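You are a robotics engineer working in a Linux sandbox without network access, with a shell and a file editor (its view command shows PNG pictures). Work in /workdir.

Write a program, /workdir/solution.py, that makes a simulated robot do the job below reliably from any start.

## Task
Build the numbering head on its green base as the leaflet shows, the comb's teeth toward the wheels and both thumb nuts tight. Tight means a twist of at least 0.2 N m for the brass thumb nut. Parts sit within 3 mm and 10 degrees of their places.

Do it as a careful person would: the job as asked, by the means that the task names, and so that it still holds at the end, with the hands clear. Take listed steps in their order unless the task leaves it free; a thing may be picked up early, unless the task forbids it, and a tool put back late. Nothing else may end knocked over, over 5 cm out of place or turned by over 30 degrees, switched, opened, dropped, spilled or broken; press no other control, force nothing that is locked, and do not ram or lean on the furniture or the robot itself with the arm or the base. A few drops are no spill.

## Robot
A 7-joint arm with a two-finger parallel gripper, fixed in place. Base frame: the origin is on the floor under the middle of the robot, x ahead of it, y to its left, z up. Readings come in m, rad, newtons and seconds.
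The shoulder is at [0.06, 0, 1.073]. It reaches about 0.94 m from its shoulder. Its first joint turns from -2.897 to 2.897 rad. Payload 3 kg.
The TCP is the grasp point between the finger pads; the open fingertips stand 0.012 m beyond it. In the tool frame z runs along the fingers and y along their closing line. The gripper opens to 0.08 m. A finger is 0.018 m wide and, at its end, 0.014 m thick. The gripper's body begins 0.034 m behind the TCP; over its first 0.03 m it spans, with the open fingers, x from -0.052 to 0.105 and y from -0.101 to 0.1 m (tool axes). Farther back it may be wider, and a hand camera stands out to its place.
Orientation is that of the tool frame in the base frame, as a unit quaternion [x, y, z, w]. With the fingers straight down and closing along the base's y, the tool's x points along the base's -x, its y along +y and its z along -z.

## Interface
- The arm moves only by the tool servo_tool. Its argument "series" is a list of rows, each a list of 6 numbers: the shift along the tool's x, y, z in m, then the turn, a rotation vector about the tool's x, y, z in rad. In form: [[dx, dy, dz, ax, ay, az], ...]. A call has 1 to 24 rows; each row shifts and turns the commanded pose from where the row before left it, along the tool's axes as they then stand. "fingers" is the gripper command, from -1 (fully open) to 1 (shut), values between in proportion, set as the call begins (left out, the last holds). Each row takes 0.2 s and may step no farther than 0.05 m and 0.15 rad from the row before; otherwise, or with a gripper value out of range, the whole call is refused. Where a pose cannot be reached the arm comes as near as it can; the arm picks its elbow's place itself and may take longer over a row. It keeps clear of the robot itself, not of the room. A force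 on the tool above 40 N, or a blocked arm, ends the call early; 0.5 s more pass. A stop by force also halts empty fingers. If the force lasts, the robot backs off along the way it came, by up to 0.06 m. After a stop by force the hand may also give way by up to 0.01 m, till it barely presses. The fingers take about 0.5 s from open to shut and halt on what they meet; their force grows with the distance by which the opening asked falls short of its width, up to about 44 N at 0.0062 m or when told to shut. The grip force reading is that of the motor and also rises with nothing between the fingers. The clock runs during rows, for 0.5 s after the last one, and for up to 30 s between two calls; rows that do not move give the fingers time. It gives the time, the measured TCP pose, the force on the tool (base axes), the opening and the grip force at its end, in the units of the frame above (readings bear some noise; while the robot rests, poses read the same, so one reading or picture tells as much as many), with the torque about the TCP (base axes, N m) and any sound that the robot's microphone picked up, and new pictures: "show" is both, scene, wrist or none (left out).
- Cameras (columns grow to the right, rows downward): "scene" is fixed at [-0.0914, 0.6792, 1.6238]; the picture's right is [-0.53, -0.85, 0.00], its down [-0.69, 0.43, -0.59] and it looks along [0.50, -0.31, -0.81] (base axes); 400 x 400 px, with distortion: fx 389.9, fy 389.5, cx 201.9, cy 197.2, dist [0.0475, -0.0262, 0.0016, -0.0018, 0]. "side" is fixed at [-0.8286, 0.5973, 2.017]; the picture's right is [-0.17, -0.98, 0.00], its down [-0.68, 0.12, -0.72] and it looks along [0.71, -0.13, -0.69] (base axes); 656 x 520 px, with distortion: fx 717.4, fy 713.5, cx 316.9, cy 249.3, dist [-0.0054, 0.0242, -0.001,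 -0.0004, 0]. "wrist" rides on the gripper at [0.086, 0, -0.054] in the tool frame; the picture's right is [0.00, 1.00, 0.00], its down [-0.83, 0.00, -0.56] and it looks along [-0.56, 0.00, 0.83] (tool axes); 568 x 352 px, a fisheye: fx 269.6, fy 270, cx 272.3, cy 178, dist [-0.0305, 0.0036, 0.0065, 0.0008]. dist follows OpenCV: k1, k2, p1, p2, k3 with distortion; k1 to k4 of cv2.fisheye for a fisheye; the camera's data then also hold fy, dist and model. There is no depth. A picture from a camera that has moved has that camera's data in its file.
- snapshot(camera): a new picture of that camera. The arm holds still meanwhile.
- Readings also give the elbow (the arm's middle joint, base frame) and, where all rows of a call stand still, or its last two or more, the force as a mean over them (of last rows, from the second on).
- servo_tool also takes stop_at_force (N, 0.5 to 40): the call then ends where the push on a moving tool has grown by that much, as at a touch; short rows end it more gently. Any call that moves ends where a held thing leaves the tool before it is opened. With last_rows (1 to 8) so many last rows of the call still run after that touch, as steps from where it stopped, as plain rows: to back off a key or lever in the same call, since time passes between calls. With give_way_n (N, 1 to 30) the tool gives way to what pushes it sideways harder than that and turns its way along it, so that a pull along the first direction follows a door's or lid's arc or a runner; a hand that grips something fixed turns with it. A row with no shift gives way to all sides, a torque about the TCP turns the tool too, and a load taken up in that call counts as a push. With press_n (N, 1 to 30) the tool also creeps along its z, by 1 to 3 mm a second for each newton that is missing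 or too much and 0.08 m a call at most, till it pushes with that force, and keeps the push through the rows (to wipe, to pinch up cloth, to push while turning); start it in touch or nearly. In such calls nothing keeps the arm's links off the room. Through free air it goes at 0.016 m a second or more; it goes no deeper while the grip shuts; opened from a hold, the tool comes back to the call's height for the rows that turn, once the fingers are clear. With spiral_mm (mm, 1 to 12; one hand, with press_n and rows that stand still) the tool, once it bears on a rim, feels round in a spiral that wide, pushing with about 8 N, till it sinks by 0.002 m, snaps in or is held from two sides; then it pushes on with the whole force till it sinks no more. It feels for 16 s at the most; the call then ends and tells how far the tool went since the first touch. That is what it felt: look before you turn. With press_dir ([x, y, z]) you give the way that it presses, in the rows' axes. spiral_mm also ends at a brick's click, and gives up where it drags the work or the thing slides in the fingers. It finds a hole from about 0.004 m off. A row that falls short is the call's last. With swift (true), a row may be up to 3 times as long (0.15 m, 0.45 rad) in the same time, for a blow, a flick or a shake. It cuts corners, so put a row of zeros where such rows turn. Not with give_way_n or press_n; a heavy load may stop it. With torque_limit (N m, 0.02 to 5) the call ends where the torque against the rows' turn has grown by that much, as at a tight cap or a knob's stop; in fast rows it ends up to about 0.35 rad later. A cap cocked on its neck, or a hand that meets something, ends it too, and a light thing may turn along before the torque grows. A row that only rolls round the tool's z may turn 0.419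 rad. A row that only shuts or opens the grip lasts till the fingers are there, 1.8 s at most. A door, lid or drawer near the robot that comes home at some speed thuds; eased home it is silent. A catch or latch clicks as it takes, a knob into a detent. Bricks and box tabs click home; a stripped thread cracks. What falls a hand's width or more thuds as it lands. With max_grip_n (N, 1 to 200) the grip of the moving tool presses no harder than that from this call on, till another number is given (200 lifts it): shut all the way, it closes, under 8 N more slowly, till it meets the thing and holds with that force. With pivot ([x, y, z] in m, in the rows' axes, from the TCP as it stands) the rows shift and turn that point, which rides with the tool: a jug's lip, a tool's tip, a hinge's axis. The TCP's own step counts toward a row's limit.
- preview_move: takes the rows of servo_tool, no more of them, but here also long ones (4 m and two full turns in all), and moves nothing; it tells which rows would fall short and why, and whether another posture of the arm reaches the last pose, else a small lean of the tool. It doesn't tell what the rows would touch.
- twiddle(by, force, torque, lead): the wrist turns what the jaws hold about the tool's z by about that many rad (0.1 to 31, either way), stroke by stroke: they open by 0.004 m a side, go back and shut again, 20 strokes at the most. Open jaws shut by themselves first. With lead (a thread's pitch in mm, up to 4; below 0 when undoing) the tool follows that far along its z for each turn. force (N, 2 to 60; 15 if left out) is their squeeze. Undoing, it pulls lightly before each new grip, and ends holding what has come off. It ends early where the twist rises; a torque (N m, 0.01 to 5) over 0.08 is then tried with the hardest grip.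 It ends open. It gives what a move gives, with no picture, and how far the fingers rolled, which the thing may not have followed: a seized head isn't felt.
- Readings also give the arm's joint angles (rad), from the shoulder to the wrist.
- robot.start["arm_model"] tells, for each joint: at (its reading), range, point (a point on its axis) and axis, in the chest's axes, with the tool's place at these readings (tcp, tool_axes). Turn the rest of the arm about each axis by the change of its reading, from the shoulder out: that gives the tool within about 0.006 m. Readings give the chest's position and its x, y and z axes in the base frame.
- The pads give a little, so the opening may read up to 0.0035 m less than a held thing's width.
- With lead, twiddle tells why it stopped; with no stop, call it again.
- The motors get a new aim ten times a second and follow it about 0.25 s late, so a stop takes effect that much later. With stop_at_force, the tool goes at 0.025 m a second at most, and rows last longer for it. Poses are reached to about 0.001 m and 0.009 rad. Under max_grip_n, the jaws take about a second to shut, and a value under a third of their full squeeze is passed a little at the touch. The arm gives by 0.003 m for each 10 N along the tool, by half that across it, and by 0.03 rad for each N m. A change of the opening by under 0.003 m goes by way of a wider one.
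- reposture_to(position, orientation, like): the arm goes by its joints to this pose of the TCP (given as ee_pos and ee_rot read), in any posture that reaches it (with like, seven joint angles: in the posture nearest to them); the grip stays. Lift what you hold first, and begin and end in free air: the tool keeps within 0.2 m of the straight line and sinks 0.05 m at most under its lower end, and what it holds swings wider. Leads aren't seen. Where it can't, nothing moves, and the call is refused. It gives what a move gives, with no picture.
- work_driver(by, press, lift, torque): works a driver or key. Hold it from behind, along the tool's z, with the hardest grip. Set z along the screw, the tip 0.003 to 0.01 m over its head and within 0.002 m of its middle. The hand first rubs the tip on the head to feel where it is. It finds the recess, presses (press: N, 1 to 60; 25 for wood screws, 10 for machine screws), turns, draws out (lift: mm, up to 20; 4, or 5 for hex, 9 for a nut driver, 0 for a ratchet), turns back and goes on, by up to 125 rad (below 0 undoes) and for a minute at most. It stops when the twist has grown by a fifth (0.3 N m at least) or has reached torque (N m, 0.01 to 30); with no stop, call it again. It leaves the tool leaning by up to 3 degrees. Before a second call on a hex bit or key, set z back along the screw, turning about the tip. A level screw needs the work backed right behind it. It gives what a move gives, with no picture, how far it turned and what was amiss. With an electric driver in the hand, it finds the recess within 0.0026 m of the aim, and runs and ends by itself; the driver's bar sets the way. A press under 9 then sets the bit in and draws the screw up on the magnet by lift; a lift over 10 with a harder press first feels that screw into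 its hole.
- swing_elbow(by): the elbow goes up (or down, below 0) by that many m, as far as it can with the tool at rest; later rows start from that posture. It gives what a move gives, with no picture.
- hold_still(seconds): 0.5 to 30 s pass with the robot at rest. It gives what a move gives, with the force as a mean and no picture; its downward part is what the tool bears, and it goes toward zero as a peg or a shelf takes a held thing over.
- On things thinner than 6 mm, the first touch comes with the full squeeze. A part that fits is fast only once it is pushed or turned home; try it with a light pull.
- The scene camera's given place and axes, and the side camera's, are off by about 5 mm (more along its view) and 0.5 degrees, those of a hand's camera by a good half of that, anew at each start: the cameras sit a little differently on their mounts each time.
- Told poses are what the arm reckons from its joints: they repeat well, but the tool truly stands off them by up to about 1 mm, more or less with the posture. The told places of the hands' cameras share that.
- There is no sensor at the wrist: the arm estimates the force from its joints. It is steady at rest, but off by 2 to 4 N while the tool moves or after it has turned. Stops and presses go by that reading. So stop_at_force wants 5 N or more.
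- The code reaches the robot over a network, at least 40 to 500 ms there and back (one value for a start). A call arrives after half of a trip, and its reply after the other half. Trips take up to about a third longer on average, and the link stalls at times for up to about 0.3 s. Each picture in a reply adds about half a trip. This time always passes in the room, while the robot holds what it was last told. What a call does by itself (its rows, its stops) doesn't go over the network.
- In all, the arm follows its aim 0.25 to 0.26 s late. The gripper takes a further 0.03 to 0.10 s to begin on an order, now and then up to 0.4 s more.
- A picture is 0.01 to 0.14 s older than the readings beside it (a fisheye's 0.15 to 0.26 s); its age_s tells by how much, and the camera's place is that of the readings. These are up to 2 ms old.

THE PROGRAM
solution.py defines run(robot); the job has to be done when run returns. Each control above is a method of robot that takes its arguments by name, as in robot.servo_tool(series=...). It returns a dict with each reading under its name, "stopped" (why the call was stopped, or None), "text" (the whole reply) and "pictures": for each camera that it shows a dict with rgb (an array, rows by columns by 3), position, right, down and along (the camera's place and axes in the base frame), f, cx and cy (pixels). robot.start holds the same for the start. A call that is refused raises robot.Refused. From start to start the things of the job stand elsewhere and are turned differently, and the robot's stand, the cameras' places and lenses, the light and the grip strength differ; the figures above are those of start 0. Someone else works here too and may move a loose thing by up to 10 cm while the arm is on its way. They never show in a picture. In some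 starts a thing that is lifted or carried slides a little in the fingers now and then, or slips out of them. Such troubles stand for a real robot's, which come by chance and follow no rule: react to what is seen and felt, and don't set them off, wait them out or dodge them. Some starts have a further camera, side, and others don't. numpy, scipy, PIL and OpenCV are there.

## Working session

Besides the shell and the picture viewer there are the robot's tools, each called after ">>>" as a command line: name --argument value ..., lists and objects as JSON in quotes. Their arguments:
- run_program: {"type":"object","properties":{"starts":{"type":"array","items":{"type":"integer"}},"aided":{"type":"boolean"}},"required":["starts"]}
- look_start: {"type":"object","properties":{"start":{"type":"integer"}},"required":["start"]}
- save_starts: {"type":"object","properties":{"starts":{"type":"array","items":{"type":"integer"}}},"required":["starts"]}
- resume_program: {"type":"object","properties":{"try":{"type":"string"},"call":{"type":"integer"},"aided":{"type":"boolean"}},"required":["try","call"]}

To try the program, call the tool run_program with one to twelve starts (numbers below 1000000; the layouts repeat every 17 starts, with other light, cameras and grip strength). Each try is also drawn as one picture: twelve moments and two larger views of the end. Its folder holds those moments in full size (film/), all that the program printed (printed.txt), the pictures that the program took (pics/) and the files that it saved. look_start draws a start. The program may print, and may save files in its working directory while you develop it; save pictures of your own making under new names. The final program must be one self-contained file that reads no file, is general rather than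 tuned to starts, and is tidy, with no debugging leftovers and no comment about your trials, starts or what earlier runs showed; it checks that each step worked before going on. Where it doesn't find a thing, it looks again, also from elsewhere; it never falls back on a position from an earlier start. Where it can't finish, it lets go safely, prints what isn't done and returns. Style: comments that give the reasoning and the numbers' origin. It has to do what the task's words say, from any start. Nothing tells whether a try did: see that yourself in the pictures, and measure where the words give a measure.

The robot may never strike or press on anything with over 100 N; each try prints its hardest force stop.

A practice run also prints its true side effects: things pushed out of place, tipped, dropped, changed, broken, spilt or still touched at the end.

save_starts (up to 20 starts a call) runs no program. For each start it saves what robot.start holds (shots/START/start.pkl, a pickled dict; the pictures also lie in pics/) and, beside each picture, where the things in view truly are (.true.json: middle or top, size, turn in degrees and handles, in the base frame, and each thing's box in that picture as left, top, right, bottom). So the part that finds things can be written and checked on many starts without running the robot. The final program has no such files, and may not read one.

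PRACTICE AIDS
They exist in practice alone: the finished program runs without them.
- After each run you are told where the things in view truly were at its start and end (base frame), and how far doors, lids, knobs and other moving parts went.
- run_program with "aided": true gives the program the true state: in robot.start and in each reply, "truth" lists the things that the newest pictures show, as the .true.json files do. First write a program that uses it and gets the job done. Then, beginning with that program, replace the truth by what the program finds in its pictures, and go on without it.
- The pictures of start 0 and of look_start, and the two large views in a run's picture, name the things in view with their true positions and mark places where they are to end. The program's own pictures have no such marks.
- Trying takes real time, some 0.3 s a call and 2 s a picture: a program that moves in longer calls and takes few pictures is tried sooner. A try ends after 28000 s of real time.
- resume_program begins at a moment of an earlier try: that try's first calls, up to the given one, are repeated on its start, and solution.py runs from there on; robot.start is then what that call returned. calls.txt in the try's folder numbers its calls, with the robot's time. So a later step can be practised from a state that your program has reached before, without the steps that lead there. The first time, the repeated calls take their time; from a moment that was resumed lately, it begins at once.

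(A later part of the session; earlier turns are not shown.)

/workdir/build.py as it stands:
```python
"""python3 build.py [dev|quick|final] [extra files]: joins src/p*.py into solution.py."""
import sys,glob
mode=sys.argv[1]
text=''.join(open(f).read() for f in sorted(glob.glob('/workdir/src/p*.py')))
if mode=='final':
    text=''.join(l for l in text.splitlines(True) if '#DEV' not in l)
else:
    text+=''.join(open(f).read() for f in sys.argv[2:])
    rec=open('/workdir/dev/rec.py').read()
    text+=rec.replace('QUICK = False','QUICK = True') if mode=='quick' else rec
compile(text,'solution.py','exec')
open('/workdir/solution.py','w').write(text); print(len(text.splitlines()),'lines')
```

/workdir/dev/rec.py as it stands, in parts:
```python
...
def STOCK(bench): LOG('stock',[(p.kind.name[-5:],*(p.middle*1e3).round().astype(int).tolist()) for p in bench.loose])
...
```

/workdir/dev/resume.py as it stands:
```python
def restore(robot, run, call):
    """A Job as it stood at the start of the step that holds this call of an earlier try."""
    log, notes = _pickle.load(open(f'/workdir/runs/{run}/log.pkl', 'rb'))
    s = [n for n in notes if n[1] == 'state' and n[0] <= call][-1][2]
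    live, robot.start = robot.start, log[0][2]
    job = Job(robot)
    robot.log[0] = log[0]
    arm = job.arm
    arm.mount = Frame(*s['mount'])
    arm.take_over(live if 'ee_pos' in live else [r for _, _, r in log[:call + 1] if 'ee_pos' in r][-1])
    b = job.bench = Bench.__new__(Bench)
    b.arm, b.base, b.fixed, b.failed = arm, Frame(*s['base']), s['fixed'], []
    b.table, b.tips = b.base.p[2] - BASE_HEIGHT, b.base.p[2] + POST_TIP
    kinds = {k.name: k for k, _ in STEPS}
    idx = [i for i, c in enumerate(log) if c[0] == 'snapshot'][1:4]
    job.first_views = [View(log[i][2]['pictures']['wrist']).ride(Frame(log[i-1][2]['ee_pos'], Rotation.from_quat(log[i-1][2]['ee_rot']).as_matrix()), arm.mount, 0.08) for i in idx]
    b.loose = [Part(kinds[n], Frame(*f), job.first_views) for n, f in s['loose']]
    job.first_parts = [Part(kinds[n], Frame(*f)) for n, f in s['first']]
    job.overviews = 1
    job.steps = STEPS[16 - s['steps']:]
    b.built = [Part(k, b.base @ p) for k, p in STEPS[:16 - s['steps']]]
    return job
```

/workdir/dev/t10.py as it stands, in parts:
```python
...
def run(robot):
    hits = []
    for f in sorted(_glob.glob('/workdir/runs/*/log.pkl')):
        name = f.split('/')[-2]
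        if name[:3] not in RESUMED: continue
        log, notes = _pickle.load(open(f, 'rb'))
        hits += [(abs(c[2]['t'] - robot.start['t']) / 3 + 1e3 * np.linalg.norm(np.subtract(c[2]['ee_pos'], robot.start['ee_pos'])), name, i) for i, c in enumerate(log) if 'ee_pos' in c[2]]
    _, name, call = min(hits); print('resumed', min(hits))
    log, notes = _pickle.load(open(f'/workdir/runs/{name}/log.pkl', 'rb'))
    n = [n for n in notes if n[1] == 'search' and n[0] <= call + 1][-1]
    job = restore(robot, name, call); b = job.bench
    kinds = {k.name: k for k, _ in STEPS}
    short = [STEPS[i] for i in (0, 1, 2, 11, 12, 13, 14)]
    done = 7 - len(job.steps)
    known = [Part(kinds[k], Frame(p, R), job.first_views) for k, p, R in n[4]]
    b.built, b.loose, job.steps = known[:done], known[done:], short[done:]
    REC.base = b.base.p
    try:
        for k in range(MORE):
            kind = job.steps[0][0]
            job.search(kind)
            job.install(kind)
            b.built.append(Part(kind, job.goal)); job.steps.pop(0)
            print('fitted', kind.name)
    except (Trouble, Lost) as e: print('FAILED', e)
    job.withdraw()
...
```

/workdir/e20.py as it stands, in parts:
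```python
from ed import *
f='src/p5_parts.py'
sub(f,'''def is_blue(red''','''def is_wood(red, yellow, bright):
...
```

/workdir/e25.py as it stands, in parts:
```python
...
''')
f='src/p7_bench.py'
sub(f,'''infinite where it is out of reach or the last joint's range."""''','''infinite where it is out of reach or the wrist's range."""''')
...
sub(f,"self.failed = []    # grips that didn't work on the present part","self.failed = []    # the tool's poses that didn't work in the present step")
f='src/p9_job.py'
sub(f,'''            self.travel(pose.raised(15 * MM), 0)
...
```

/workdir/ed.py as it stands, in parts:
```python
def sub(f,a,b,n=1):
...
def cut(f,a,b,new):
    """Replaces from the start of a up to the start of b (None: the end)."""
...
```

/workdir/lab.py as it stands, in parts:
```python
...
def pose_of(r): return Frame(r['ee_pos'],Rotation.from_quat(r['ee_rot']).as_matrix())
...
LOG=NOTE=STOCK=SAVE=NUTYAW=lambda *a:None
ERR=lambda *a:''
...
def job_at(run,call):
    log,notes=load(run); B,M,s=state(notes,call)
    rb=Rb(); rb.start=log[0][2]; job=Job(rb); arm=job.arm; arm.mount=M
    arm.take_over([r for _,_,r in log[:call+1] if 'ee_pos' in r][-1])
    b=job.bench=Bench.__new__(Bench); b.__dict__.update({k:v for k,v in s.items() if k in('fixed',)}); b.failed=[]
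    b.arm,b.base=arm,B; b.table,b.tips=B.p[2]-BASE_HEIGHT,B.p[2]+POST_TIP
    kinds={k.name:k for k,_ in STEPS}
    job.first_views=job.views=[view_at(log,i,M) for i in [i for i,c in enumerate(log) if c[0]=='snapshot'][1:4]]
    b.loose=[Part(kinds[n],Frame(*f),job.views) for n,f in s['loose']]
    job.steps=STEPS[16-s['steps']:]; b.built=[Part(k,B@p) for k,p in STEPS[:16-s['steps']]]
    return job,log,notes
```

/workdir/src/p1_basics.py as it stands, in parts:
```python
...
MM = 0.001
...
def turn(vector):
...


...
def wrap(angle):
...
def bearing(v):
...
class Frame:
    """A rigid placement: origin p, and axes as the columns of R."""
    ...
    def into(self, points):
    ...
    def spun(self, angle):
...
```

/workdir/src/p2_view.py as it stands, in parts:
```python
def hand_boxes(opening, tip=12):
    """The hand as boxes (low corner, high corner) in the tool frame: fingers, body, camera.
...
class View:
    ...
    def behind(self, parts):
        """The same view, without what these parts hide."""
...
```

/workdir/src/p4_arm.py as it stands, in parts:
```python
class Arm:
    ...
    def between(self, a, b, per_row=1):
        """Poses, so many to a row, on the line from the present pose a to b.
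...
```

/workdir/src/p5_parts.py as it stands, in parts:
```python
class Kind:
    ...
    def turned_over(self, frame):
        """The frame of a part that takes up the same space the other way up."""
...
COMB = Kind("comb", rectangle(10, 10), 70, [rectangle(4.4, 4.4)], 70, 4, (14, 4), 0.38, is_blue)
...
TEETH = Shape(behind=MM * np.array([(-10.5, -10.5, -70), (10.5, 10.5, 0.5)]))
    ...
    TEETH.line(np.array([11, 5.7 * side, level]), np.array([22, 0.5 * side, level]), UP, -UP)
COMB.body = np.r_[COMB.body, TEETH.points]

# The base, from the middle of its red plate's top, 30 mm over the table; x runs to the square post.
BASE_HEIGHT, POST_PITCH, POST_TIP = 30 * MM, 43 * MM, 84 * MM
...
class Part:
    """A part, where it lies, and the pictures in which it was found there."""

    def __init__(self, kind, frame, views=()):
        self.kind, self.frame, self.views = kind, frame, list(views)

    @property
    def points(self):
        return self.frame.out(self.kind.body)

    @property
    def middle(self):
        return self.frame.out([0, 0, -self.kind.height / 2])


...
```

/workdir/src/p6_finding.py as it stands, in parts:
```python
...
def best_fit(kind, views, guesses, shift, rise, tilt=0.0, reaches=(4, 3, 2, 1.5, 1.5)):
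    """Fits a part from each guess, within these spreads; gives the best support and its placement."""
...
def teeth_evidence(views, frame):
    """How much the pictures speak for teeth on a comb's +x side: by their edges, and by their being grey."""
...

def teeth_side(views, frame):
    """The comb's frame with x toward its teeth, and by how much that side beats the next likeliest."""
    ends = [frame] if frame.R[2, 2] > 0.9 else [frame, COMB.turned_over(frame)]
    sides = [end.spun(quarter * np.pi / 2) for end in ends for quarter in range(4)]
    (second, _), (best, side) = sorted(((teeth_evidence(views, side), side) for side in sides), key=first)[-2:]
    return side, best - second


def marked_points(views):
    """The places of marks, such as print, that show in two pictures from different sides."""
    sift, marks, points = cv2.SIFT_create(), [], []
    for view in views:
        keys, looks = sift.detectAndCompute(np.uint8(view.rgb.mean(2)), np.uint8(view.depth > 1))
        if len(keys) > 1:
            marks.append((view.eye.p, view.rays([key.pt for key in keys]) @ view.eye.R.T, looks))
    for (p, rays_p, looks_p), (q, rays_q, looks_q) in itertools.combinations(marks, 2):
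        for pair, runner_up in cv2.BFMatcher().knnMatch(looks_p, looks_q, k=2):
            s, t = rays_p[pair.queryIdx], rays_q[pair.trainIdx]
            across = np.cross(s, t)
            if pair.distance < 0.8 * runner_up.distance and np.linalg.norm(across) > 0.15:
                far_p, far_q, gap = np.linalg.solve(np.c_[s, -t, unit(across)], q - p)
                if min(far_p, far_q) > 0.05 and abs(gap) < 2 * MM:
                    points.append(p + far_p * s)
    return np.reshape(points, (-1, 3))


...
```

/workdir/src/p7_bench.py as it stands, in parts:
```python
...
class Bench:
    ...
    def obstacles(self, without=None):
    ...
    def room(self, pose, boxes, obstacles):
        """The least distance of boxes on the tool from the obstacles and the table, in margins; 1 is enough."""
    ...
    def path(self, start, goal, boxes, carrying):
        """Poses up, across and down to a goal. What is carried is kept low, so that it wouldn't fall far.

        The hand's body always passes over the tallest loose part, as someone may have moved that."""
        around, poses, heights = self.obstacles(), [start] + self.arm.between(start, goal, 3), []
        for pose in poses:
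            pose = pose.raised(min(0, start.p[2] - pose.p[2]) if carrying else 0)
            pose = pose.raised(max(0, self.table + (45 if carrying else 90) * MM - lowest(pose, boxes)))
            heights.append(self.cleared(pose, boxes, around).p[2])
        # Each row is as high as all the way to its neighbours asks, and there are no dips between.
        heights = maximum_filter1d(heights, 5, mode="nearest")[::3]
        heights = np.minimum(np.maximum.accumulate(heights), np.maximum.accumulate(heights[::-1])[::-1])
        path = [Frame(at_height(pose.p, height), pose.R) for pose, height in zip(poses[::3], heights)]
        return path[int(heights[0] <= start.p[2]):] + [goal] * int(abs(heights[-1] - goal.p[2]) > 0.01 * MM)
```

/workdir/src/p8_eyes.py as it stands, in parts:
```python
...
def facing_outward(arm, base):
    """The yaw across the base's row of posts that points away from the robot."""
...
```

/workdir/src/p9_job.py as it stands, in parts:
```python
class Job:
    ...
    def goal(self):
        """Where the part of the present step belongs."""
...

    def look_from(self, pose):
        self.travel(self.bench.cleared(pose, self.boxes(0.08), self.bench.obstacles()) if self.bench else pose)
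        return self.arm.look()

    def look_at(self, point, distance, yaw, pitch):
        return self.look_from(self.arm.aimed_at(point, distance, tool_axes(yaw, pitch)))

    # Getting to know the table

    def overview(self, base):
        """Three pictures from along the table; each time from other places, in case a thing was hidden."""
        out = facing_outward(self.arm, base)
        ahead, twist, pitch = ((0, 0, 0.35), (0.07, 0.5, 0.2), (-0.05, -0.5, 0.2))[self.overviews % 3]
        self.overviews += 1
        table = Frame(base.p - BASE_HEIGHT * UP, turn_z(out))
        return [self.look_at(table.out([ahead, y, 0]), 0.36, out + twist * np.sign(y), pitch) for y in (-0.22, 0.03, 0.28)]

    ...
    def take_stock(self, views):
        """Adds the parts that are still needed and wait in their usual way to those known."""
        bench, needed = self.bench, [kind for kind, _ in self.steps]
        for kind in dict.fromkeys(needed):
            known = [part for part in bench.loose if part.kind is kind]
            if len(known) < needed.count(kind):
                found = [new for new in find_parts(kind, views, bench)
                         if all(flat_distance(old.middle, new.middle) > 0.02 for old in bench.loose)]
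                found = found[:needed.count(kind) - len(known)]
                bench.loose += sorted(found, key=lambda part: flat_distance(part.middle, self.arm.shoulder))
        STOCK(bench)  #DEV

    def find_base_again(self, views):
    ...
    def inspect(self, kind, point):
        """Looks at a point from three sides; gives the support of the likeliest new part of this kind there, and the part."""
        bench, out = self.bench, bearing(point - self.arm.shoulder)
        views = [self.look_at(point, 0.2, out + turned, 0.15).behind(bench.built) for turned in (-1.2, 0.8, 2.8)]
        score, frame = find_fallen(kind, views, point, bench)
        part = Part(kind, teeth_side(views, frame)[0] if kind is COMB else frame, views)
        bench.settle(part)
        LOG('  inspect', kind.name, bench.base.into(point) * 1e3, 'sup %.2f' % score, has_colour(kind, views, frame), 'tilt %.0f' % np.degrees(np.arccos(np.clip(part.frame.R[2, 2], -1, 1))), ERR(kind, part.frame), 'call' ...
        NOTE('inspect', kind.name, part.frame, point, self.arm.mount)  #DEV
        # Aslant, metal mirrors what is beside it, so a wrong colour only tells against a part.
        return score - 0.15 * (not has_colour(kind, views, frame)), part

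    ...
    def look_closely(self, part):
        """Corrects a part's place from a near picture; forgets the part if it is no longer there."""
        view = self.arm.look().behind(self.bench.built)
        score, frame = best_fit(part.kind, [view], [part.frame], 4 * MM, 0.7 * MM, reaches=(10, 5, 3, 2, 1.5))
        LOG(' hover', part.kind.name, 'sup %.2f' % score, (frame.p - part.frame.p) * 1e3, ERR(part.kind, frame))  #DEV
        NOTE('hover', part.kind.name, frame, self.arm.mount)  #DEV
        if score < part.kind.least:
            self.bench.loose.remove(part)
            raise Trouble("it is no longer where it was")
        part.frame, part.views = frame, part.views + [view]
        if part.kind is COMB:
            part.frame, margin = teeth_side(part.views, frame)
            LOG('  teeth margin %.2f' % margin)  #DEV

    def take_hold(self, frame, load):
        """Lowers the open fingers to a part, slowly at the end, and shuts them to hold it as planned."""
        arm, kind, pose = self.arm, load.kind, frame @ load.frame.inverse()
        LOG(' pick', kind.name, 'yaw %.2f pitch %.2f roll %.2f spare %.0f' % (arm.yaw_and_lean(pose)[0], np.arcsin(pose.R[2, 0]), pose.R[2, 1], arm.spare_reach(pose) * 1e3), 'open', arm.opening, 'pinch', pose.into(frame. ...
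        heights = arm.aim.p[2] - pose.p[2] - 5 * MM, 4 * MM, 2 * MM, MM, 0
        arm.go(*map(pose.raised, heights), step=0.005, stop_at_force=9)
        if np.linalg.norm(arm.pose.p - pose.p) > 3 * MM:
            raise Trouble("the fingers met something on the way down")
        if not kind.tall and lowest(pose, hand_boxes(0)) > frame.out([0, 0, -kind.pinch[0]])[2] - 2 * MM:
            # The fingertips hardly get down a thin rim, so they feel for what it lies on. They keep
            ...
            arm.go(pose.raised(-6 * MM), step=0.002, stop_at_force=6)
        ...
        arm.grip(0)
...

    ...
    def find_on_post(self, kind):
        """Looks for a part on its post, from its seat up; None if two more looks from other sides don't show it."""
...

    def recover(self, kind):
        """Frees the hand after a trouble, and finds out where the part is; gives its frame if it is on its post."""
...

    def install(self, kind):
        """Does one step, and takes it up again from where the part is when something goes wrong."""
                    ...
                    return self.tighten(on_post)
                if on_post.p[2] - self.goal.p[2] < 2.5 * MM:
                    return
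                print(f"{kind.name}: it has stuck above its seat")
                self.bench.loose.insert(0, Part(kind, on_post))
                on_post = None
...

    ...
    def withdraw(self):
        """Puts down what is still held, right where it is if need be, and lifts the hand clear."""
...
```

```bash
cd /workdir; cat > k5.py <<'E'
from ed import *
sub('src/p5_parts.py','''    """A part, where it lies, and the pictures in which it was found there."""

    def __init__(self, kind, frame, views=()):
        self.kind, self.frame, self.views = kind, frame, list(views)
''','''    """A part and where it lies."""

    def __init__(self, kind, frame):
        self.kind, self.frame = kind, frame
''')
cut('src/p6_finding.py','def teeth_side(','def marked_points','''def teeth_side(kind, views, frame, least=0.0):
    """A comb's frame, turned with its x toward the teeth if there is so much evidence of them."""
    if kind is not COMB:
        return frame
    ends = [frame] if frame.R[2, 2] > 0.9 else [frame, COMB.turned_over(frame)]
    sides = [end.spun(quarter * np.pi / 2) for end in ends for quarter in range(4)]
    evidence, side = max(((teeth_evidence(views, side), side) for side in sides), key=first)
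    LOG('  teeth', np.array([teeth_evidence(views, side) for side in sides]), ERR(kind, side if evidence > least else frame))  #DEV
    return side if evidence > least else frame


''')
sub('src/p5_parts.py','''COMB.body = np.r_[COMB.body, TEETH.points]
''','''COMB.body = np.r_[COMB.body, TEETH.points]
PLAIN_TEETH = 0.45  # in one near picture, teeth have an evidence of 0.46 to 0.8, and a bare side up to 0.37
''')
sub('src/p8_eyes.py',"Part(kind, teeth_side(views, frame)[0] if kind is COMB else frame, views)","Part(kind, teeth_side(kind, views, frame))")
J='src/p9_job.py'
sub(J,'''    # Getting to know the table
''','''    def look_round(self, point):
        """Near pictures of a point from three sides."""
        out = bearing(point - self.arm.shoulder)
        return [self.look_at(point, 0.2, out + turned, 0.15).behind(self.bench.built) for turned in (-1.2, 0.8, 2.8)]

    # Getting to know the table
''')
sub(J,'''        bench, needed = self.bench, [kind for kind, _ in self.steps]
''','''        bench, needed, before = self.bench, [kind for kind, _ in self.steps], len(self.bench.loose)
''')
sub(J,'''        STOCK(bench)  #DEV
''','''        # From afar, the comb's teeth are faint or hidden behind it.
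        for comb in [part for part in bench.loose[before:] if part.kind is COMB]:
            near = self.look_round(comb.middle)
            comb.frame = teeth_side(COMB, near, best_fit(COMB, near, [comb.frame], 3 * MM, MM, reaches=(6, 4, 3, 2, 1.5))[1])
        STOCK(bench)  #DEV
''')
sub(J,'''        bench, out = self.bench, bearing(point - self.arm.shoulder)
        views = [self.look_at(point, 0.2, out + turned, 0.15).behind(bench.built) for turned in (-1.2, 0.8, 2.8)]
''','''        bench, views = self.bench, self.look_round(point)
''')
sub(J,"Part(kind, teeth_side(views, frame)[0] if kind is COMB else frame, views)","Part(kind, teeth_side(kind, views, frame))")
cut(J,'        part.frame, part.views = frame','    def take_hold','''        part.frame = teeth_side(part.kind, [view], frame, PLAIN_TEETH)

''')
sub(J,'''    def recover(self, kind):''','''    def check_teeth(self, frame):
        """The comb's frame on its post, as seen from that end of the base: teeth that miss the wheels show from there."""
        base, out = self.bench.base, facing_outward(self.arm, self.bench.base)
        view = self.look_at(Part(COMB, frame).middle, 0.2, out + 1.2 * np.sign(wrap(bearing(-base.R[:, 0]) - out)), 0)
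        view = view.behind(self.bench.built)
        return teeth_side(COMB, [view], best_fit(COMB, [view], [frame], 1.5 * MM, 0.5 * MM)[1], PLAIN_TEETH)

    def recover(self, kind):''')
sub(J,'''                if on_post.p[2] - self.goal.p[2] < 2.5 * MM:
                    return
                print(f"{kind.name}: it has stuck above its seat")
''','''                if kind is COMB:
                    on_post = self.check_teeth(on_post)
                # Seen from above, a seated part seems up to 1.5 mm too high, and a tall one up to 2.7 mm.
                seated = on_post.p[2] - self.goal.p[2] < (4 if kind.tall else 2.5) * MM
                if seated and (kind is not COMB or on_post.R[:, 0] @ self.goal.R[:, 0] > 0.9):
                    return
                print(f"{kind.name}: {'its teeth point the wrong way' if seated else 'it has stuck above its seat'}")
''')
sub('src/p7_bench.py','''        around, poses, heights = self.obstacles(), [start] + self.arm.between(start, goal, 3), []
''','''        # The poses that are checked lie up to 16 mm apart, so the margins grow by half of that.
        around, poses, heights = self.obstacles() + (0, 0, 0, 8 * MM), [start] + self.arm.between(start, goal, 3), []
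''')
sub('dev/resume.py',"Frame(*f), job.first_views)","Frame(*f))")
sub('dev/t10.py',"Frame(p, R), job.first_views)","Frame(p, R))")
sub('lab.py',"Frame(*f),job.views)","Frame(*f))")
E
python3 k5.py; python3 build.py dev; grep -n "views)" r12.py d7.py dev/t9.py | head
```

```text
1870 lines
d7.py:12:    job,log,notes=job_at(run,first_call); b=job.bench; b.failed=[]; b.note_rests(job.views); job.steps=list(STEPS); b.built=[]
```

```bash
cd /workdir; cat > k6.py <<'E'
from lab import *
job,log,notes=job_at('028_start174',266); b=job.bench; B=b.base
P0=P=pose_of(log[266][2])
for row in log[267][1]['series']: P=Frame(P.p+P.R@row[:3],P.R@turn(row[3:]))
hb=hand_boxes(0.0253); b.loose=[]
path=[P0]+b.path(P0,P,hb,True); ob=b.obstacles()
for a,c in zip(path,path[1:]):
    print((B.into(c.p)*1e3).round(), '%.1f'%min(b.room(Frame(a.p*(1-s)+s*c.p,a.R),hb,ob) for s in np.linspace(0,1,12)))
E
python3 k6.py
cat > dev/t12.py <<'E'


def run(robot):
    job = restore(robot, '028_start177', 265)
    REC.base = job.bench.base.p
    job.bench.loose = [p for p in job.bench.loose if p.kind is not COMB]
    f = job.check_teeth(job.find_on_post(COMB))
    LOG('dot', f.R[:, 0] @ job.goal.R[:, 0])
    job.bench.loose.insert(0, Part(COMB, f))
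    job.install(COMB)
    job.withdraw()
E
python3 build.py dev dev/resume.py dev/t12.py; sed -n 262,268p runs/028_start177/calls.txt | cut -c1-150
```

```text
[-276. -176.   30.] 5.6
[-243. -143.   30.] 12.6
[-211. -110.   30.] 12.7
[-178.  -77.   84.] 15.0
[-146.  -44.   90.] 6.0
[-113.  -11.  120.] 6.5
[-81.  22. 120.] 45.0
[-48.  55.  66.] 6.1
[-16.  88.  30.] 7.5
[ 17. 121.  30.] 15.0
[ 49. 154.  30.] 15.0
[ 82. 187.  30.] 15.0
[ 82. 187.  11.] 8.7
1905 lines
262 430.0 s servo_tool
263 433.6 s servo_tool
264 434.8 s servo_tool
265 436.4 s servo_tool
266 436.4 s snapshot
267 440.7 s servo_tool
268 440.8 s snapshot
```

>>> resume_program --try "028_start177" --call 265 --aided true

```text
start 177: the program ran to its end; ended at 479 s after 21 calls; force stops 0; side effects: none; picture: runs/029_start177/film.png
truly, at the start (base frame, m): black ratchet middle [0.403, -0.017, 0.763], turned -107.0 degrees; steel number wheel middle [0.486, 0.421, 0.765], turned -80.0 degrees; black ratchet middle [0.384, -0.079, 0.763], turned -94.0 degrees; steel number wheel middle [0.499, 0.352, 0.765], turned -8.0 degrees; black ratchet middle [0.365, -0.14, 0.763], turned -81.0 degrees; steel number wheel middle [0.511, 0.284, 0.765], turned 64.0 degrees; black ratchet middle [0.465, -0.037, 0.763], turned -68.0 degrees; steel number wheel middle [0.555, 0.434, 0.765], turned 136.0 degrees; black ratchet middle [0.445, -0.098, 0.763], turned -55.0 degrees; steel number wheel middle [0.58, 0.296, 0.765], turned -152.0 degrees; brass letter wheel middle [0.568, 0.365, 0.765], turned -80.0 degrees; blue pawl comb middle [0.711, 0.131, 0.775], turned -77.0 degrees; brass sleeve middle [0.394, 0.438, 0.775], turned -171.0 degrees; red top plate middle [0.579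, -0.097, 0.759], turned -94.0 degrees; brass thumb nut middle [0.669, -0.055, 0.747], turned -89.0 degrees; brass thumb nut middle [0.48, -0.306, 0.747], turned -1.0 degrees
truly, at the end (base frame, m): black ratchet middle [0.538, 0.12, 0.796], turned -63.0 degrees; steel number wheel middle [0.538, 0.12, 0.814], turned 33.0 degrees; black ratchet middle [0.538, 0.12, 0.772], turned -32.0 degrees; steel number wheel middle [0.538, 0.119, 0.79], turned -23.0 degrees; black ratchet middle [0.538, 0.12, 0.784], turned -26.0 degrees; steel number wheel middle [0.538, 0.12, 0.778], turned 49.0 degrees; black ratchet middle [0.538, 0.12, 0.82], turned -32.0 degrees; steel number wheel middle [0.538, 0.119, 0.826], turned 136.0 degrees; black ratchet middle [0.538, 0.12, 0.808], turned -13.0 degrees; steel number wheel middle [0.538, 0.12, 0.802], turned -167.0 degrees; brass letter wheel middle [0.538, 0.12, 0.833], turned -79.0 degrees; blue pawl comb middle [0.538, 0.157, 0.805], turned -90.0 degrees; brass sleeve middle [0.538, 0.077, 0.805], turned -171.0 degrees; red top plate middle [0.579, -0.097, 0.759], turned -94.0 degrees; brass thumb nut middle [0.669, -0.055, 0.747], turned -89.0 degrees; brass thumb nut middle [0.48, -0.306, 0.747], turned -1.0 degrees
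```

```bash
cd /workdir; cat runs/029_start177/dev.txt | cut -c1-170; python3 build.py dev
```

```text
  base sup 0.75 [ 0.02 -0.37  0.22] -0.1
 seat sup 0.63 [0.1  0.17 1.26] True err [ 7.1 -6.7  1.1] tilt 0 dyaw 90 t 436.4
  teeth [0.   0.07 0.02 0.55] err [ 0.9 -0.   1.1] tilt 0 dyaw -1
dot -0.018902490654120956
 hover comb sup 0.65 [ 0.05 -0.02  0.23] err [ 0.9 -0.2  1.3] tilt 0 dyaw 0
  teeth [0.5  0.02 0.11 0.  ] err [ 0.9 -0.2  1.3] tilt 0 dyaw 0
 pick comb yaw 0.46 pitch 0.00 roll 0.00 spare 285 open 0.0398 pinch [ 0.  0. 10.] call 5
 hand sup 0.71 [-0.85  0.25  0.19] [-0.08  0.99  0.03] err [-0.  -1.5  1.3] tilt 0 dyaw -0 op 0.0199
  base sup 0.72 [ 0.23 -0.92  0.09] 0.5
   short stopped in row 15: the force on the tool changed by as much as was asked; the commanded pose now lies on the row's line, as far along as the tool got [ -1.02  -0
 thread False depth 54.9 drop 18 F [-3.3, -2.4, 0.8] yaw 2.04
  spiral depth 83.3 stopped in row 2: it sank and bears again, or is held from two sides; the commanded pose is now the measured one [-0.7, -0.8, -0.3] 464.1
  base sup 0.60 [-0.23  0.21  0.03] -0.5
 seat sup 0.64 [-0.48  0.05  2.11] True err [ 1.3 -0.9  2. ] tilt 0 dyaw 1 t 468.2
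  teeth [0.   0.07 0.01 0.12] err [ 0.4 -0.1  1.8] tilt 0 dyaw -0
END t 478.9 cpu 3
1870 lines
```

>>> run_program --starts '[179,181,182,183,184,191,194,188]' --aided true

```text
start 179: the program ran to its end; ended at 826 s after 332 calls; force stops 0; side effects: none; picture: runs/030_start179/film.png
truly, at the start (base frame, m): black ratchet middle [0.227, 0.279, 0.763], turned -43.0 degrees; steel number wheel middle [-0.052, 0.585, 0.765], turned -31.0 degrees; black ratchet middle [0.274, 0.235, 0.763], turned -30.0 degrees; steel number wheel middle [0.008, 0.549, 0.765], turned 41.0 degrees; black ratchet middle [0.32, 0.191, 0.763], turned -17.0 degrees; steel number wheel middle [0.068, 0.513, 0.765], turned 113.0 degrees; black ratchet middle [0.271, 0.326, 0.763], turned -4.0 degrees; steel number wheel middle [-0.017, 0.645, 0.765], turned -175.0 degrees; black ratchet middle [0.318, 0.282, 0.763], turned 9.0 degrees; steel number wheel middle [0.104, 0.573, 0.765], turned -103.0 degrees; brass letter wheel middle [0.044, 0.609, 0.765], turned -31.0 degrees; blue pawl comb middle [0.339, 0.567, 0.775], turned 52.0 degrees; brass sleeve middle [0.236, 0.691, 0.775], turned -90.0 degrees; red top plate middle [0.449, 0.441, 0.759], turned -72.0 degrees; brass thumb nut middle [0.587, 0.205, 0.747], turned -144.0 degrees; brass thumb nut middle [0.546, 0.374, 0.747], turned -109.0 degrees
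truly, at the end (base frame, m): black ratchet middle [0.26, 0.501, 0.796], turned -16.0 degrees; steel number wheel middle [0.26, 0.5, 0.814], turned -63.0 degrees; black ratchet middle [0.259, 0.5, 0.772], turned 19.0 degrees; steel number wheel middle [0.26, 0.5, 0.79], turned 28.0 degrees; black ratchet middle [0.26, 0.501, 0.784], turned 20.0 degrees; steel number wheel middle [0.26, 0.5, 0.778], turned 102.0 degrees; black ratchet middle [0.26, 0.5, 0.82], turned 10.0 degrees; steel number wheel middle [0.26, 0.5, 0.826], turned 170.0 degrees; black ratchet middle [0.26, 0.5, 0.808], turned 54.0 degrees; steel number wheel middle [0.26, 0.5, 0.802], turned -115.0 degrees; brass letter wheel middle [0.26, 0.5, 0.833], turned -46.0 degrees; blue pawl comb middle [0.234, 0.526, 0.805], turned -45.0 degrees; brass sleeve middle [0.291, 0.469, 0.805], turned -37.0 degrees; red top plate middle [0.26, 0.5, 0.843], turned -45.0 degrees; brass thumb nut middle [0.29, 0.47, 0.853], turned 29.0 degrees; brass thumb nut middle [0.23, 0.531, 0.853], turned 54.0 degrees
The numbering head is built and both thumb nuts are tight.

start 181: the program ran to its end; ended at 935 s after 337 calls; force stops 0; side effects: none; picture: runs/030_start181/film.png
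truly, at the start (base frame, m): black ratchet middle [0.428, 0.215, 0.763], turned -56.0 degrees; steel number wheel middle [0.18, 0.676, 0.765], turned -62.0 degrees; black ratchet middle [0.463, 0.161, 0.763], turned -43.0 degrees; steel number wheel middle [0.214, 0.615, 0.765], turned 10.0 degrees; black ratchet middle [0.499, 0.108, 0.763], turned -30.0 degrees; steel number wheel middle [0.247, 0.553, 0.765], turned 82.0 degrees; black ratchet middle [0.481, 0.25, 0.763], turned -17.0 degrees; steel number wheel middle [0.242, 0.71, 0.765], turned 154.0 degrees; black ratchet middle [0.516, 0.197, 0.763], turned -4.0 degrees; steel number wheel middle [0.308, 0.586, 0.765], turned -134.0 degrees; brass letter wheel middle [0.275, 0.648, 0.765], turned -62.0 degrees; blue pawl comb middle [0.124, 0.449, 0.775], turned 27.0 degrees; brass sleeve middle [0.486, 0.495, 0.775], turned 135.0 degrees; red top plate middle [0.567, 0.284, 0.759], turned -41.0 degrees; brass thumb nut middle [0.282, 0.288, 0.747], turned -147.0 degrees; brass thumb nut middle [0.641, 0.094, 0.747], turned 57.0 degrees
truly, at the end (base frame, m): black ratchet middle [0.401, 0.43, 0.772], turned -17.0 degrees; steel number wheel middle [0.401, 0.43, 0.814], turned -62.0 degrees; black ratchet middle [0.401, 0.43, 0.784], turned 14.0 degrees; steel number wheel middle [0.401, 0.43, 0.79], turned 10.0 degrees; black ratchet middle [0.402, 0.43, 0.796], turned 49.0 degrees; steel number wheel middle [0.401, 0.429, 0.778], turned 82.0 degrees; black ratchet middle [0.401, 0.429, 0.808], turned 50.0 degrees; steel number wheel middle [0.401, 0.43, 0.826], turned 154.0 degrees; black ratchet middle [0.401, 0.43, 0.82], turned 57.0 degrees; steel number wheel middle [0.401, 0.429, 0.802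], turned -119.0 degrees; brass letter wheel middle [0.401, 0.43, 0.833], turned -62.0 degrees; blue pawl comb middle [0.375, 0.456, 0.805], turned -45.0 degrees; brass sleeve middle [0.432, 0.4, 0.805], turned 151.0 degrees; red top plate middle [0.402, 0.43, 0.843], turned 135.0 degrees; brass thumb nut middle [0.432, 0.399, 0.853], turned -33.0 degrees; brass thumb nut middle [0.371, 0.46, 0.853], turned -158.0 degrees
The numbering head is built and both thumb nuts are tight.

start 182: the program ran to its end; ended at 1109 s after 479 calls; force stops 1, the hardest at 40 N; side effects: none; picture: runs/030_start182/film.png
truly, at the start (base frame, m): black ratchet middle [0.332, 0.259, 0.763], turned -51.0 degrees; steel number wheel middle [0.143, 0.645, 0.765], turned -41.0 degrees; black ratchet middle [0.373, 0.209, 0.763], turned -38.0 degrees; steel number wheel middle [0.196, 0.599, 0.765], turned 31.0 degrees; black ratchet middle [0.413, 0.16, 0.763], turned -25.0 degrees; steel number wheel middle [0.249, 0.554, 0.765], turned 103.0 degrees; black ratchet middle [0.381, 0.299, 0.763], turned -12.0 degrees; steel number wheel middle [0.188, 0.698, 0.765], turned 175.0 degrees; black ratchet middle [0.422, 0.25, 0.763], turned 1.0 degrees; steel number wheel middle [0.295, 0.607, 0.765], turned -113.0 degrees; brass letter wheel middle [0.241, 0.653, 0.765], turned -41.0 degrees; blue pawl comb middle [0.083, 0.544, 0.775], turned 69.0 degrees; brass sleeve middle [0.418, 0.619, 0.775], turned -16.0 degrees; red top plate middle [0.589, 0.285, 0.759], turned -61.0 degrees; brass thumb nut middle [0.56, 0.43, 0.747], turned 33.0 degrees; brass thumb nut middle [0.754, 0.341, 0.747], turned 45.0 degrees
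truly, at the end (base frame, m): black ratchet middle [0.402, 0.43, 0.772], turned -129.0 degrees; steel number wheel middle [0.402, 0.43, 0.802], turned -56.0 degrees; black ratchet middle [0.402, 0.43, 0.784], turned 19.0 degrees; steel number wheel middle [0.401, 0.429, 0.79], turned 16.0 degrees; black ratchet middle [0.402, 0.43, 0.796], turned 50.0 degrees; steel number wheel middle [0.402, 0.43, 0.778], turned 87.0 degrees; black ratchet middle [0.401, 0.43, 0.808], turned 19.0 degrees; steel number wheel middle [0.401, 0.429, 0.826], turned 160.0 degrees; black ratchet middle [0.402, 0.429, 0.82], turned 54.0 degrees; steel number wheel middle [0.402, 0.43, 0.814], turned -128.0 degrees; brass letter wheel middle [0.401, 0.43, 0.833], turned -41.0 degrees; blue pawl comb middle [0.376, 0.457, 0.805], turned -46.0 degrees; brass sleeve middle [0.432, 0.399, 0.805], turned -83.0 degrees; red top plate middle [0.402, 0.43, 0.843], turned 135.0 degrees; brass thumb nut middle [0.432, 0.399, 0.853], turned -174.0 degrees; brass thumb nut middle [0.372, 0.461, 0.853], turned 130.0 degrees
black ratchet: it slipped out of the fingers
black ratchet: the fingers met something on the way down
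black ratchet: the fingers met something on the way down
sleeve: it slipped out of the fingers
top plate: it slipped out of the fingers
top plate: it slipped out of the fingers
The numbering head is built and both thumb nuts are tight.

start 183: the program ran to its end; ended at 969 s after 351 calls; force stops 0; side effects: none; picture: runs/030_start183/film.png
truly, at the start (base frame, m): black ratchet middle [0.414, 0.239, 0.763], turned -33.0 degrees; steel number wheel middle [0.105, 0.704, 0.765], turned -73.0 degrees; black ratchet middle [0.467, 0.204, 0.763], turned -20.0 degrees; steel number wheel middle [0.125, 0.637, 0.765], turned -1.0 degrees; black ratchet middle [0.521, 0.168, 0.763], turned -7.0 degrees; steel number wheel middle [0.146, 0.57, 0.765], turned 71.0 degrees; black ratchet middle [0.449, 0.292, 0.763], turned 6.0 degrees; steel number wheel middle [0.172, 0.725, 0.765], turned 143.0 degrees; black ratchet middle [0.503, 0.257, 0.763], turned 19.0 degrees; steel number wheel middle [0.213, 0.591, 0.765], turned -145.0 degrees; brass letter wheel middle [0.192, 0.658, 0.765], turned -73.0 degrees; blue pawl comb middle [0.393, 0.697, 0.775], turned -22.0 degrees; brass sleeve middle [0.276, 0.534, 0.775], turned 62.0 degrees; red top plate middle [0.58, 0.37, 0.759], turned -84.0 degrees; brass thumb nut middle [0.649, 0.158, 0.747], turned -124.0 degrees; brass thumb nut middle [0.402, 0.347, 0.747], turned 69.0 degrees
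truly, at the end (base frame, m): black ratchet middle [0.401, 0.501, 0.772], turned 20.0 degrees; steel number wheel middle [0.401, 0.5, 0.814], turned -73.0 degrees; black ratchet middle [0.402, 0.5, 0.784], turned 49.0 degrees; steel number wheel middle [0.402, 0.5, 0.802], turned -1.0 degrees; black ratchet middle [0.402, 0.501, 0.808], turned 49.0 degrees; steel number wheel middle [0.402, 0.5, 0.778], turned 128.0 degrees; black ratchet middle [0.402, 0.501, 0.796], turned 55.0 degrees; steel number wheel middle [0.402, 0.5, 0.826], turned 148.0 degrees; black ratchet middle [0.401, 0.5, 0.82], turned 85.0 degrees; steel number wheel middle [0.402, 0.501, 0.79], turned -160.0 degrees; brass letter wheel middle [0.402, 0.5, 0.833], turned -71.0 degrees; blue pawl comb middle [0.376, 0.527, 0.805], turned -45.0 degrees; brass sleeve middle [0.433, 0.47, 0.805], turned 141.0 degrees; red top plate middle [0.402, 0.501, 0.843], turned -45.0 degrees; brass thumb nut middle [0.371, 0.531, 0.853], turned 25.0 degrees; brass thumb nut middle [0.432, 0.47, 0.853], turned 151.0 degrees
steel wheel: it slipped out of the fingers
steel wheel: it slipped out of the fingers
The numbering head is built and both thumb nuts are tight.

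start 184: the program ran to its end; ended at 755 s after 305 calls; force stops 0; side effects: none; picture: runs/030_start184/film.png
truly, at the start (base frame, m): black ratchet middle [0.397, 0.353, 0.763], turned -39.0 degrees; steel number wheel middle [0.022, 0.679, 0.765], turned -39.0 degrees; black ratchet middle [0.446, 0.313, 0.763], turned -26.0 degrees; steel number wheel middle [0.076, 0.635, 0.765], turned 33.0 degrees; black ratchet middle [0.496, 0.273, 0.763], turned -13.0 degrees; steel number wheel middle [0.131, 0.591, 0.765], turned 105.0 degrees; black ratchet middle [0.437, 0.403, 0.763], turned 0.0 degrees; steel number wheel middle [0.066, 0.733, 0.765], turned 177.0 degrees; black ratchet middle [0.487, 0.363, 0.763], turned 13.0 degrees; steel number wheel middle [0.175, 0.645, 0.765], turned -111.0 degrees; brass letter wheel middle [0.121, 0.689, 0.765], turned -39.0 degrees; blue pawl comb middle [0.276, 0.695, 0.775], turned 56.0 degrees; brass sleeve middle [0.386, 0.718, 0.775], turned -151.0 degrees; red top plate middle [0.546, 0.454, 0.759], turned -42.0 degrees; brass thumb nut middle [0.43, 0.659, 0.747], turned 146.0 degrees; brass thumb nut middle [0.585, 0.262, 0.747], turned 161.0 degrees
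truly, at the end (base frame, m): black ratchet middle [0.33, 0.571, 0.772], turned -30.0 degrees; steel number wheel middle [0.33, 0.571, 0.814], turned -54.0 degrees; black ratchet middle [0.331, 0.571, 0.784], turned 19.0 degrees; steel number wheel middle [0.331, 0.571, 0.79], turned 18.0 degrees; steel number wheel middle [0.331, 0.571, 0.778], turned 90.0 degrees; black ratchet middle [0.331, 0.571, 0.808], turned 56.0 degrees; steel number wheel middle [0.331, 0.571, 0.826], turned 177.0 degrees; black ratchet middle [0.331, 0.571, 0.82], turned 56.0 degrees; steel number wheel middle [0.331, 0.571, 0.802], turned -50.0 degrees; brass letter wheel middle [0.331, 0.571, 0.834], turned -54.0 degrees; blue pawl comb middle [0.304, 0.597, 0.805], turned -45.0 degrees; brass sleeve middle [0.361, 0.541, 0.805], turned -90.0 degrees; red top plate middle [0.331, 0.571, 0.843], turned 135.0 degrees; brass thumb nut middle [0.3, 0.602, 0.853], turned -130.0 degrees; brass thumb nut middle [0.361, 0.541, 0.853], turned -46.0 degrees; numbering head base middle [0.331, 0.571, 0.797], turned -45.0 degrees
The numbering head is built and both thumb nuts are tight.

start 191: the program ran to its end; ended at 884 s after 343 calls; force stops 0; side effects: none; picture: runs/030_start191/film.png
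truly, at the start (base frame, m): black ratchet middle [0.53, 0.256, 0.763], turned -24.0 degrees; steel number wheel middle [0.279, 0.747, 0.765], turned -73.0 degrees; black ratchet middle [0.589, 0.23, 0.763], turned -11.0 degrees; steel number wheel middle [0.299, 0.68, 0.765], turned -1.0 degrees; black ratchet middle [0.647, 0.204, 0.763], turned 2.0 degrees; steel number wheel middle [0.32, 0.614, 0.765], turned 71.0 degrees; black ratchet middle [0.556, 0.314, 0.763], turned 15.0 degrees; steel number wheel middle [0.345, 0.768, 0.765], turned 143.0 degrees; black ratchet middle [0.614, 0.289, 0.763], turned 28.0 degrees; steel number wheel middle [0.387, 0.634, 0.765], turned -145.0 degrees; brass letter wheel middle [0.366, 0.701, 0.765], turned -73.0 degrees; blue pawl comb middle [0.529, 0.607, 0.775], turned -51.0 degrees; brass sleeve middle [0.159, 0.612, 0.775], turned 44.0 degrees; red top plate middle [0.662, 0.423, 0.759], turned -47.0 degrees; brass thumb nut middle [0.707, 0.465, 0.747], turned 163.0 degrees; brass thumb nut middle [0.793, 0.431, 0.747], turned 75.0 degrees
truly, at the end (base frame, m): black ratchet middle [0.473, 0.501, 0.772], turned 19.0 degrees; steel number wheel middle [0.472, 0.501, 0.814], turned -71.0 degrees; black ratchet middle [0.472, 0.5, 0.784], turned 49.0 degrees; steel number wheel middle [0.472, 0.5, 0.802], turned 3.0 degrees; black ratchet middle [0.472, 0.501, 0.808], turned 55.0 degrees; steel number wheel middle [0.472, 0.5, 0.778], turned 86.0 degrees; black ratchet middle [0.472, 0.501, 0.796], turned 56.0 degrees; steel number wheel middle [0.473, 0.5, 0.826], turned 161.0 degrees; black ratchet middle [0.473, 0.5, 0.82], turned 85.0 degrees; steel number wheel middle [0.473, 0.5, 0.79], turned -129.0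 degrees; brass letter wheel middle [0.472, 0.501, 0.833], turned -58.0 degrees; blue pawl comb middle [0.446, 0.527, 0.805], turned -45.0 degrees; brass sleeve middle [0.503, 0.471, 0.805], turned 91.0 degrees; red top plate middle [0.472, 0.501, 0.843], turned 135.0 degrees; brass thumb nut middle [0.503, 0.47, 0.853], turned -37.0 degrees; brass thumb nut middle [0.442, 0.531, 0.853], turned -116.0 degrees
The numbering head is built and both thumb nuts are tight.

start 194: the program ran to its end; ended at 768 s after 323 calls; force stops 0; side effects: none; picture: runs/030_start194/film.png
truly, at the start (base frame, m): black ratchet middle [0.403, -0.017, 0.763], turned -107.0 degrees; steel number wheel middle [0.486, 0.421, 0.765], turned -80.0 degrees; black ratchet middle [0.384, -0.079, 0.763], turned -94.0 degrees; steel number wheel middle [0.499, 0.352, 0.765], turned -8.0 degrees; black ratchet middle [0.365, -0.14, 0.763], turned -81.0 degrees; steel number wheel middle [0.511, 0.284, 0.765], turned 64.0 degrees; black ratchet middle [0.465, -0.037, 0.763], turned -68.0 degrees; steel number wheel middle [0.555, 0.434, 0.765], turned 136.0 degrees; black ratchet middle [0.445, -0.098, 0.763], turned -55.0 degrees; steel number wheel middle [0.58, 0.296, 0.765], turned -152.0 degrees; brass letter wheel middle [0.568, 0.365, 0.765], turned -80.0 degrees; blue pawl comb middle [0.711, 0.131, 0.775], turned -77.0 degrees; brass sleeve middle [0.394, 0.438, 0.775], turned -171.0 degrees; red top plate middle [0.579, -0.097, 0.759], turned -94.0 degrees; brass thumb nut middle [0.669, -0.055, 0.747], turned -89.0 degrees; brass thumb nut middle [0.48, -0.306, 0.747], turned -1.0 degrees
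truly, at the end (base frame, m): black ratchet middle [0.537, 0.12, 0.796], turned -61.0 degrees; steel number wheel middle [0.537, 0.12, 0.814], turned -95.0 degrees; black ratchet middle [0.538, 0.12, 0.772], turned -31.0 degrees; steel number wheel middle [0.537, 0.12, 0.79], turned -23.0 degrees; black ratchet middle [0.537, 0.12, 0.784], turned -21.0 degrees; steel number wheel middle [0.537, 0.12, 0.778], turned 49.0 degrees; black ratchet middle [0.537, 0.121, 0.82], turned -25.0 degrees; steel number wheel middle [0.538, 0.12, 0.826], turned 121.0 degrees; black ratchet middle [0.537, 0.12, 0.808], turned 4.0 degrees; steel number wheel middle [0.537, 0.119, 0.802], turned -167.0 degrees; brass letter wheel middle [0.537, 0.12, 0.833], turned -79.0 degrees; blue pawl comb middle [0.538, 0.157, 0.805], turned -90.0 degrees; brass sleeve middle [0.537, 0.077, 0.805], turned -171.0 degrees; red top plate middle [0.537, 0.119, 0.843], turned 90.0 degrees; brass thumb nut middle [0.537, 0.163, 0.853], turned 35.0 degrees; brass thumb nut middle [0.538, 0.077, 0.853], turned 164.0 degrees
The numbering head is built and both thumb nuts are tight.

start 188: the program ran to its end; ended at 835 s after 337 calls; force stops 0; side effects: none; picture: runs/030_start188/film.png
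truly, at the start (base frame, m): black ratchet middle [0.356, 0.367, 0.763], turned -55.0 degrees; steel number wheel middle [0.07, 0.82, 0.765], turned -76.0 degrees; black ratchet middle [0.393, 0.315, 0.763], turned -42.0 degrees; steel number wheel middle [0.088, 0.752, 0.765], turned -4.0 degrees; black ratchet middle [0.43, 0.262, 0.763], turned -29.0 degrees; steel number wheel middle [0.105, 0.684, 0.765], turned 68.0 degrees; black ratchet middle [0.409, 0.404, 0.763], turned -16.0 degrees; steel number wheel middle [0.138, 0.837, 0.765], turned 140.0 degrees; black ratchet middle [0.446, 0.352, 0.763], turned -3.0 degrees; steel number wheel middle [0.173, 0.701, 0.765], turned -148.0 degrees; brass letter wheel middle [0.155, 0.769, 0.765], turned -76.0 degrees; blue pawl comb middle [0.423, 0.623, 0.775], turned 56.0 degrees; brass sleeve middle [0.231, 0.51, 0.775], turned -111.0 degrees; red top plate middle [0.528, 0.437, 0.759], turned -42.0 degrees; brass thumb nut middle [0.631, 0.477, 0.747], turned -35.0 degrees; brass thumb nut middle [0.486, 0.596, 0.747], turned 133.0 degrees
truly, at the end (base frame, m): black ratchet middle [0.33, 0.571, 0.796], turned -18.0 degrees; steel number wheel middle [0.33, 0.571, 0.814], turned -61.0 degrees; black ratchet middle [0.331, 0.571, 0.784], turned 19.0 degrees; steel number wheel middle [0.33, 0.571, 0.802], turned -3.0 degrees; black ratchet middle [0.331, 0.571, 0.772], turned 64.0 degrees; steel number wheel middle [0.33, 0.57, 0.778], turned 68.0 degrees; black ratchet middle [0.33, 0.572, 0.82], turned 19.0 degrees; steel number wheel middle [0.33, 0.571, 0.826], turned 170.0 degrees; black ratchet middle [0.331, 0.572, 0.808], turned 55.0 degrees; steel number wheel middle [0.331, 0.571, 0.79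], turned -147.0 degrees; brass letter wheel middle [0.331, 0.571, 0.833], turned -91.0 degrees; blue pawl comb middle [0.304, 0.597, 0.805], turned -45.0 degrees; brass sleeve middle [0.361, 0.541, 0.805], turned -82.0 degrees; red top plate middle [0.33, 0.571, 0.843], turned 135.0 degrees; brass thumb nut middle [0.3, 0.601, 0.853], turned 143.0 degrees; brass thumb nut middle [0.361, 0.541, 0.853], turned -99.0 degrees
black ratchet: it slipped out of the fingers
The numbering head is built and both thumb nuts are tight.
```

```bash
cd /workdir; grep -n "TROUBLE\|40 N\|sound\|NEW\|inspect\|set down\|drag\|felt\|STEP" runs/030_start182/dev.txt | cut -c1-220
```

```text
15:STEP 1 black ratchet call 25
19:TROUBLE black ratchet it slipped out of the fingers call 32 None
20:   NEW black ratchet [343. 341. 742.] yaw -50.0 tilt 0 call 35
32:  inspect black ratchet [-24. 104. -27.] sup 0.62 True tilt 0 err [ 0.3 -0.2 -1.2] tilt 0 call 51
36:TROUBLE black ratchet the fingers met something on the way down call 54 None
39:  inspect black ratchet [-24. 104. -27.] sup 0.61 True tilt 0 err [ 0.2 -0.4 -1.2] tilt 0 call 68
43:TROUBLE black ratchet the fingers met something on the way down call 71 None
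46:  inspect black ratchet [-24. 104. -27.] sup 0.61 True tilt 0 err [ 0.4 -0.2 -1.2] tilt 0 call 85
47: drag black ratchet yaw -0.88 pitch 0.00 [-21.11 104.23 -28.  ] [22.05 12.8   0.  ] call 85
50:   short stopped in row 5: the force on the tool passed its limit at 40 N (the readings are from after the stop); the commanded pose is now the measured one [ -6.76 -11.82  -0.08   0.76  -1.85   0.  ] [0.5, -1.2, 0.1]
51:  dragged [13.37 -3.74  0.83] [0.5, -1.2, 0.1] stopped in row 5: the force on the tool passed its limit at 40 N (the readings are from after the stop); the commanded pose is now the measured one
52:   NEW black ratchet [336. 343. 742.] yaw -50.0 tilt 0 call 92
53:  inspect black ratchet [ -5.67 113.19 -28.  ] sup 0.61 True tilt 0 err [ 0.2  0.1 -1.2] tilt 0 call 96
57:  felt [0.51 0.21 0.15] tips over table 0.9 [-0.4, 0.2, 0.7]
64:STEP 2 steel wheel call 111
72:STEP 3 black ratchet call 123
83:STEP 4 steel wheel call 137
91:STEP 5 black ratchet call 149
102:STEP 6 steel wheel call 163
110:STEP 7 black ratchet call 175
121:STEP 8 steel wheel call 189
129:STEP 9 black ratchet call 201
140:STEP 10 steel wheel call 215
148:STEP 11 brass wheel call 227
156:STEP 12 sleeve call 239
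160:TROUBLE sleeve it slipped out of the fingers call 245 None
161:   NEW brass sleeve [423. 530. 775.] yaw 8.0 tilt 0 call 248
173:  inspect sleeve [ 56. -88.   3.] sup 0.75 True tilt 0 err [ 0.8 -1.  -1.2] tilt 0 call 264
183:STEP 13 comb call 278
193:STEP 14 top plate call 292
197:TROUBLE top plate it slipped out of the fingers call 298 None
198:   NEW red top plate [568. 299. 759.] yaw -44.0 tilt 0 call 302
201:  inspect top plate [-220.  -32.  -27.] sup 0.75 True tilt 0 err [ 0.7 -1.  -1.2] tilt 0 dyaw -180 call 312
205:  felt [ 0.26  0.03 -1.29] tips over table 16.7 [0.0, 0.3, 1.0]
208:TROUBLE top plate it slipped out of the fingers call 322 None
211:  inspect top plate [-220.  -28.  -27.] sup 0.75 True tilt 0 err [ 0.9 -1.1 -1.2] tilt 0 dyaw 179 call 336
215:  felt [ 0.22  0.42 -1.21] tips over table 16.7 [-0.6, -0.4, 0.5]
222:STEP 15 thumb nut call 353
253:STEP 16 thumb nut call 406
258: set down thumb nut tilt 0 low 1.7 pitch -0.18 stopped in row 1: the force on the tool changed by as much as was asked; the commanded pose now lies on the row's line, as far along as the tool got
259:   NEW brass thumb nut [212. 362. 747.] yaw -1.0 tilt 0 call 419
260:  inspect thumb nut [ 83.47 184.26 -21.28] sup 0.73 True tilt 0 err [ 1.2 -0.1 -1.2] tilt 0 call 423
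```

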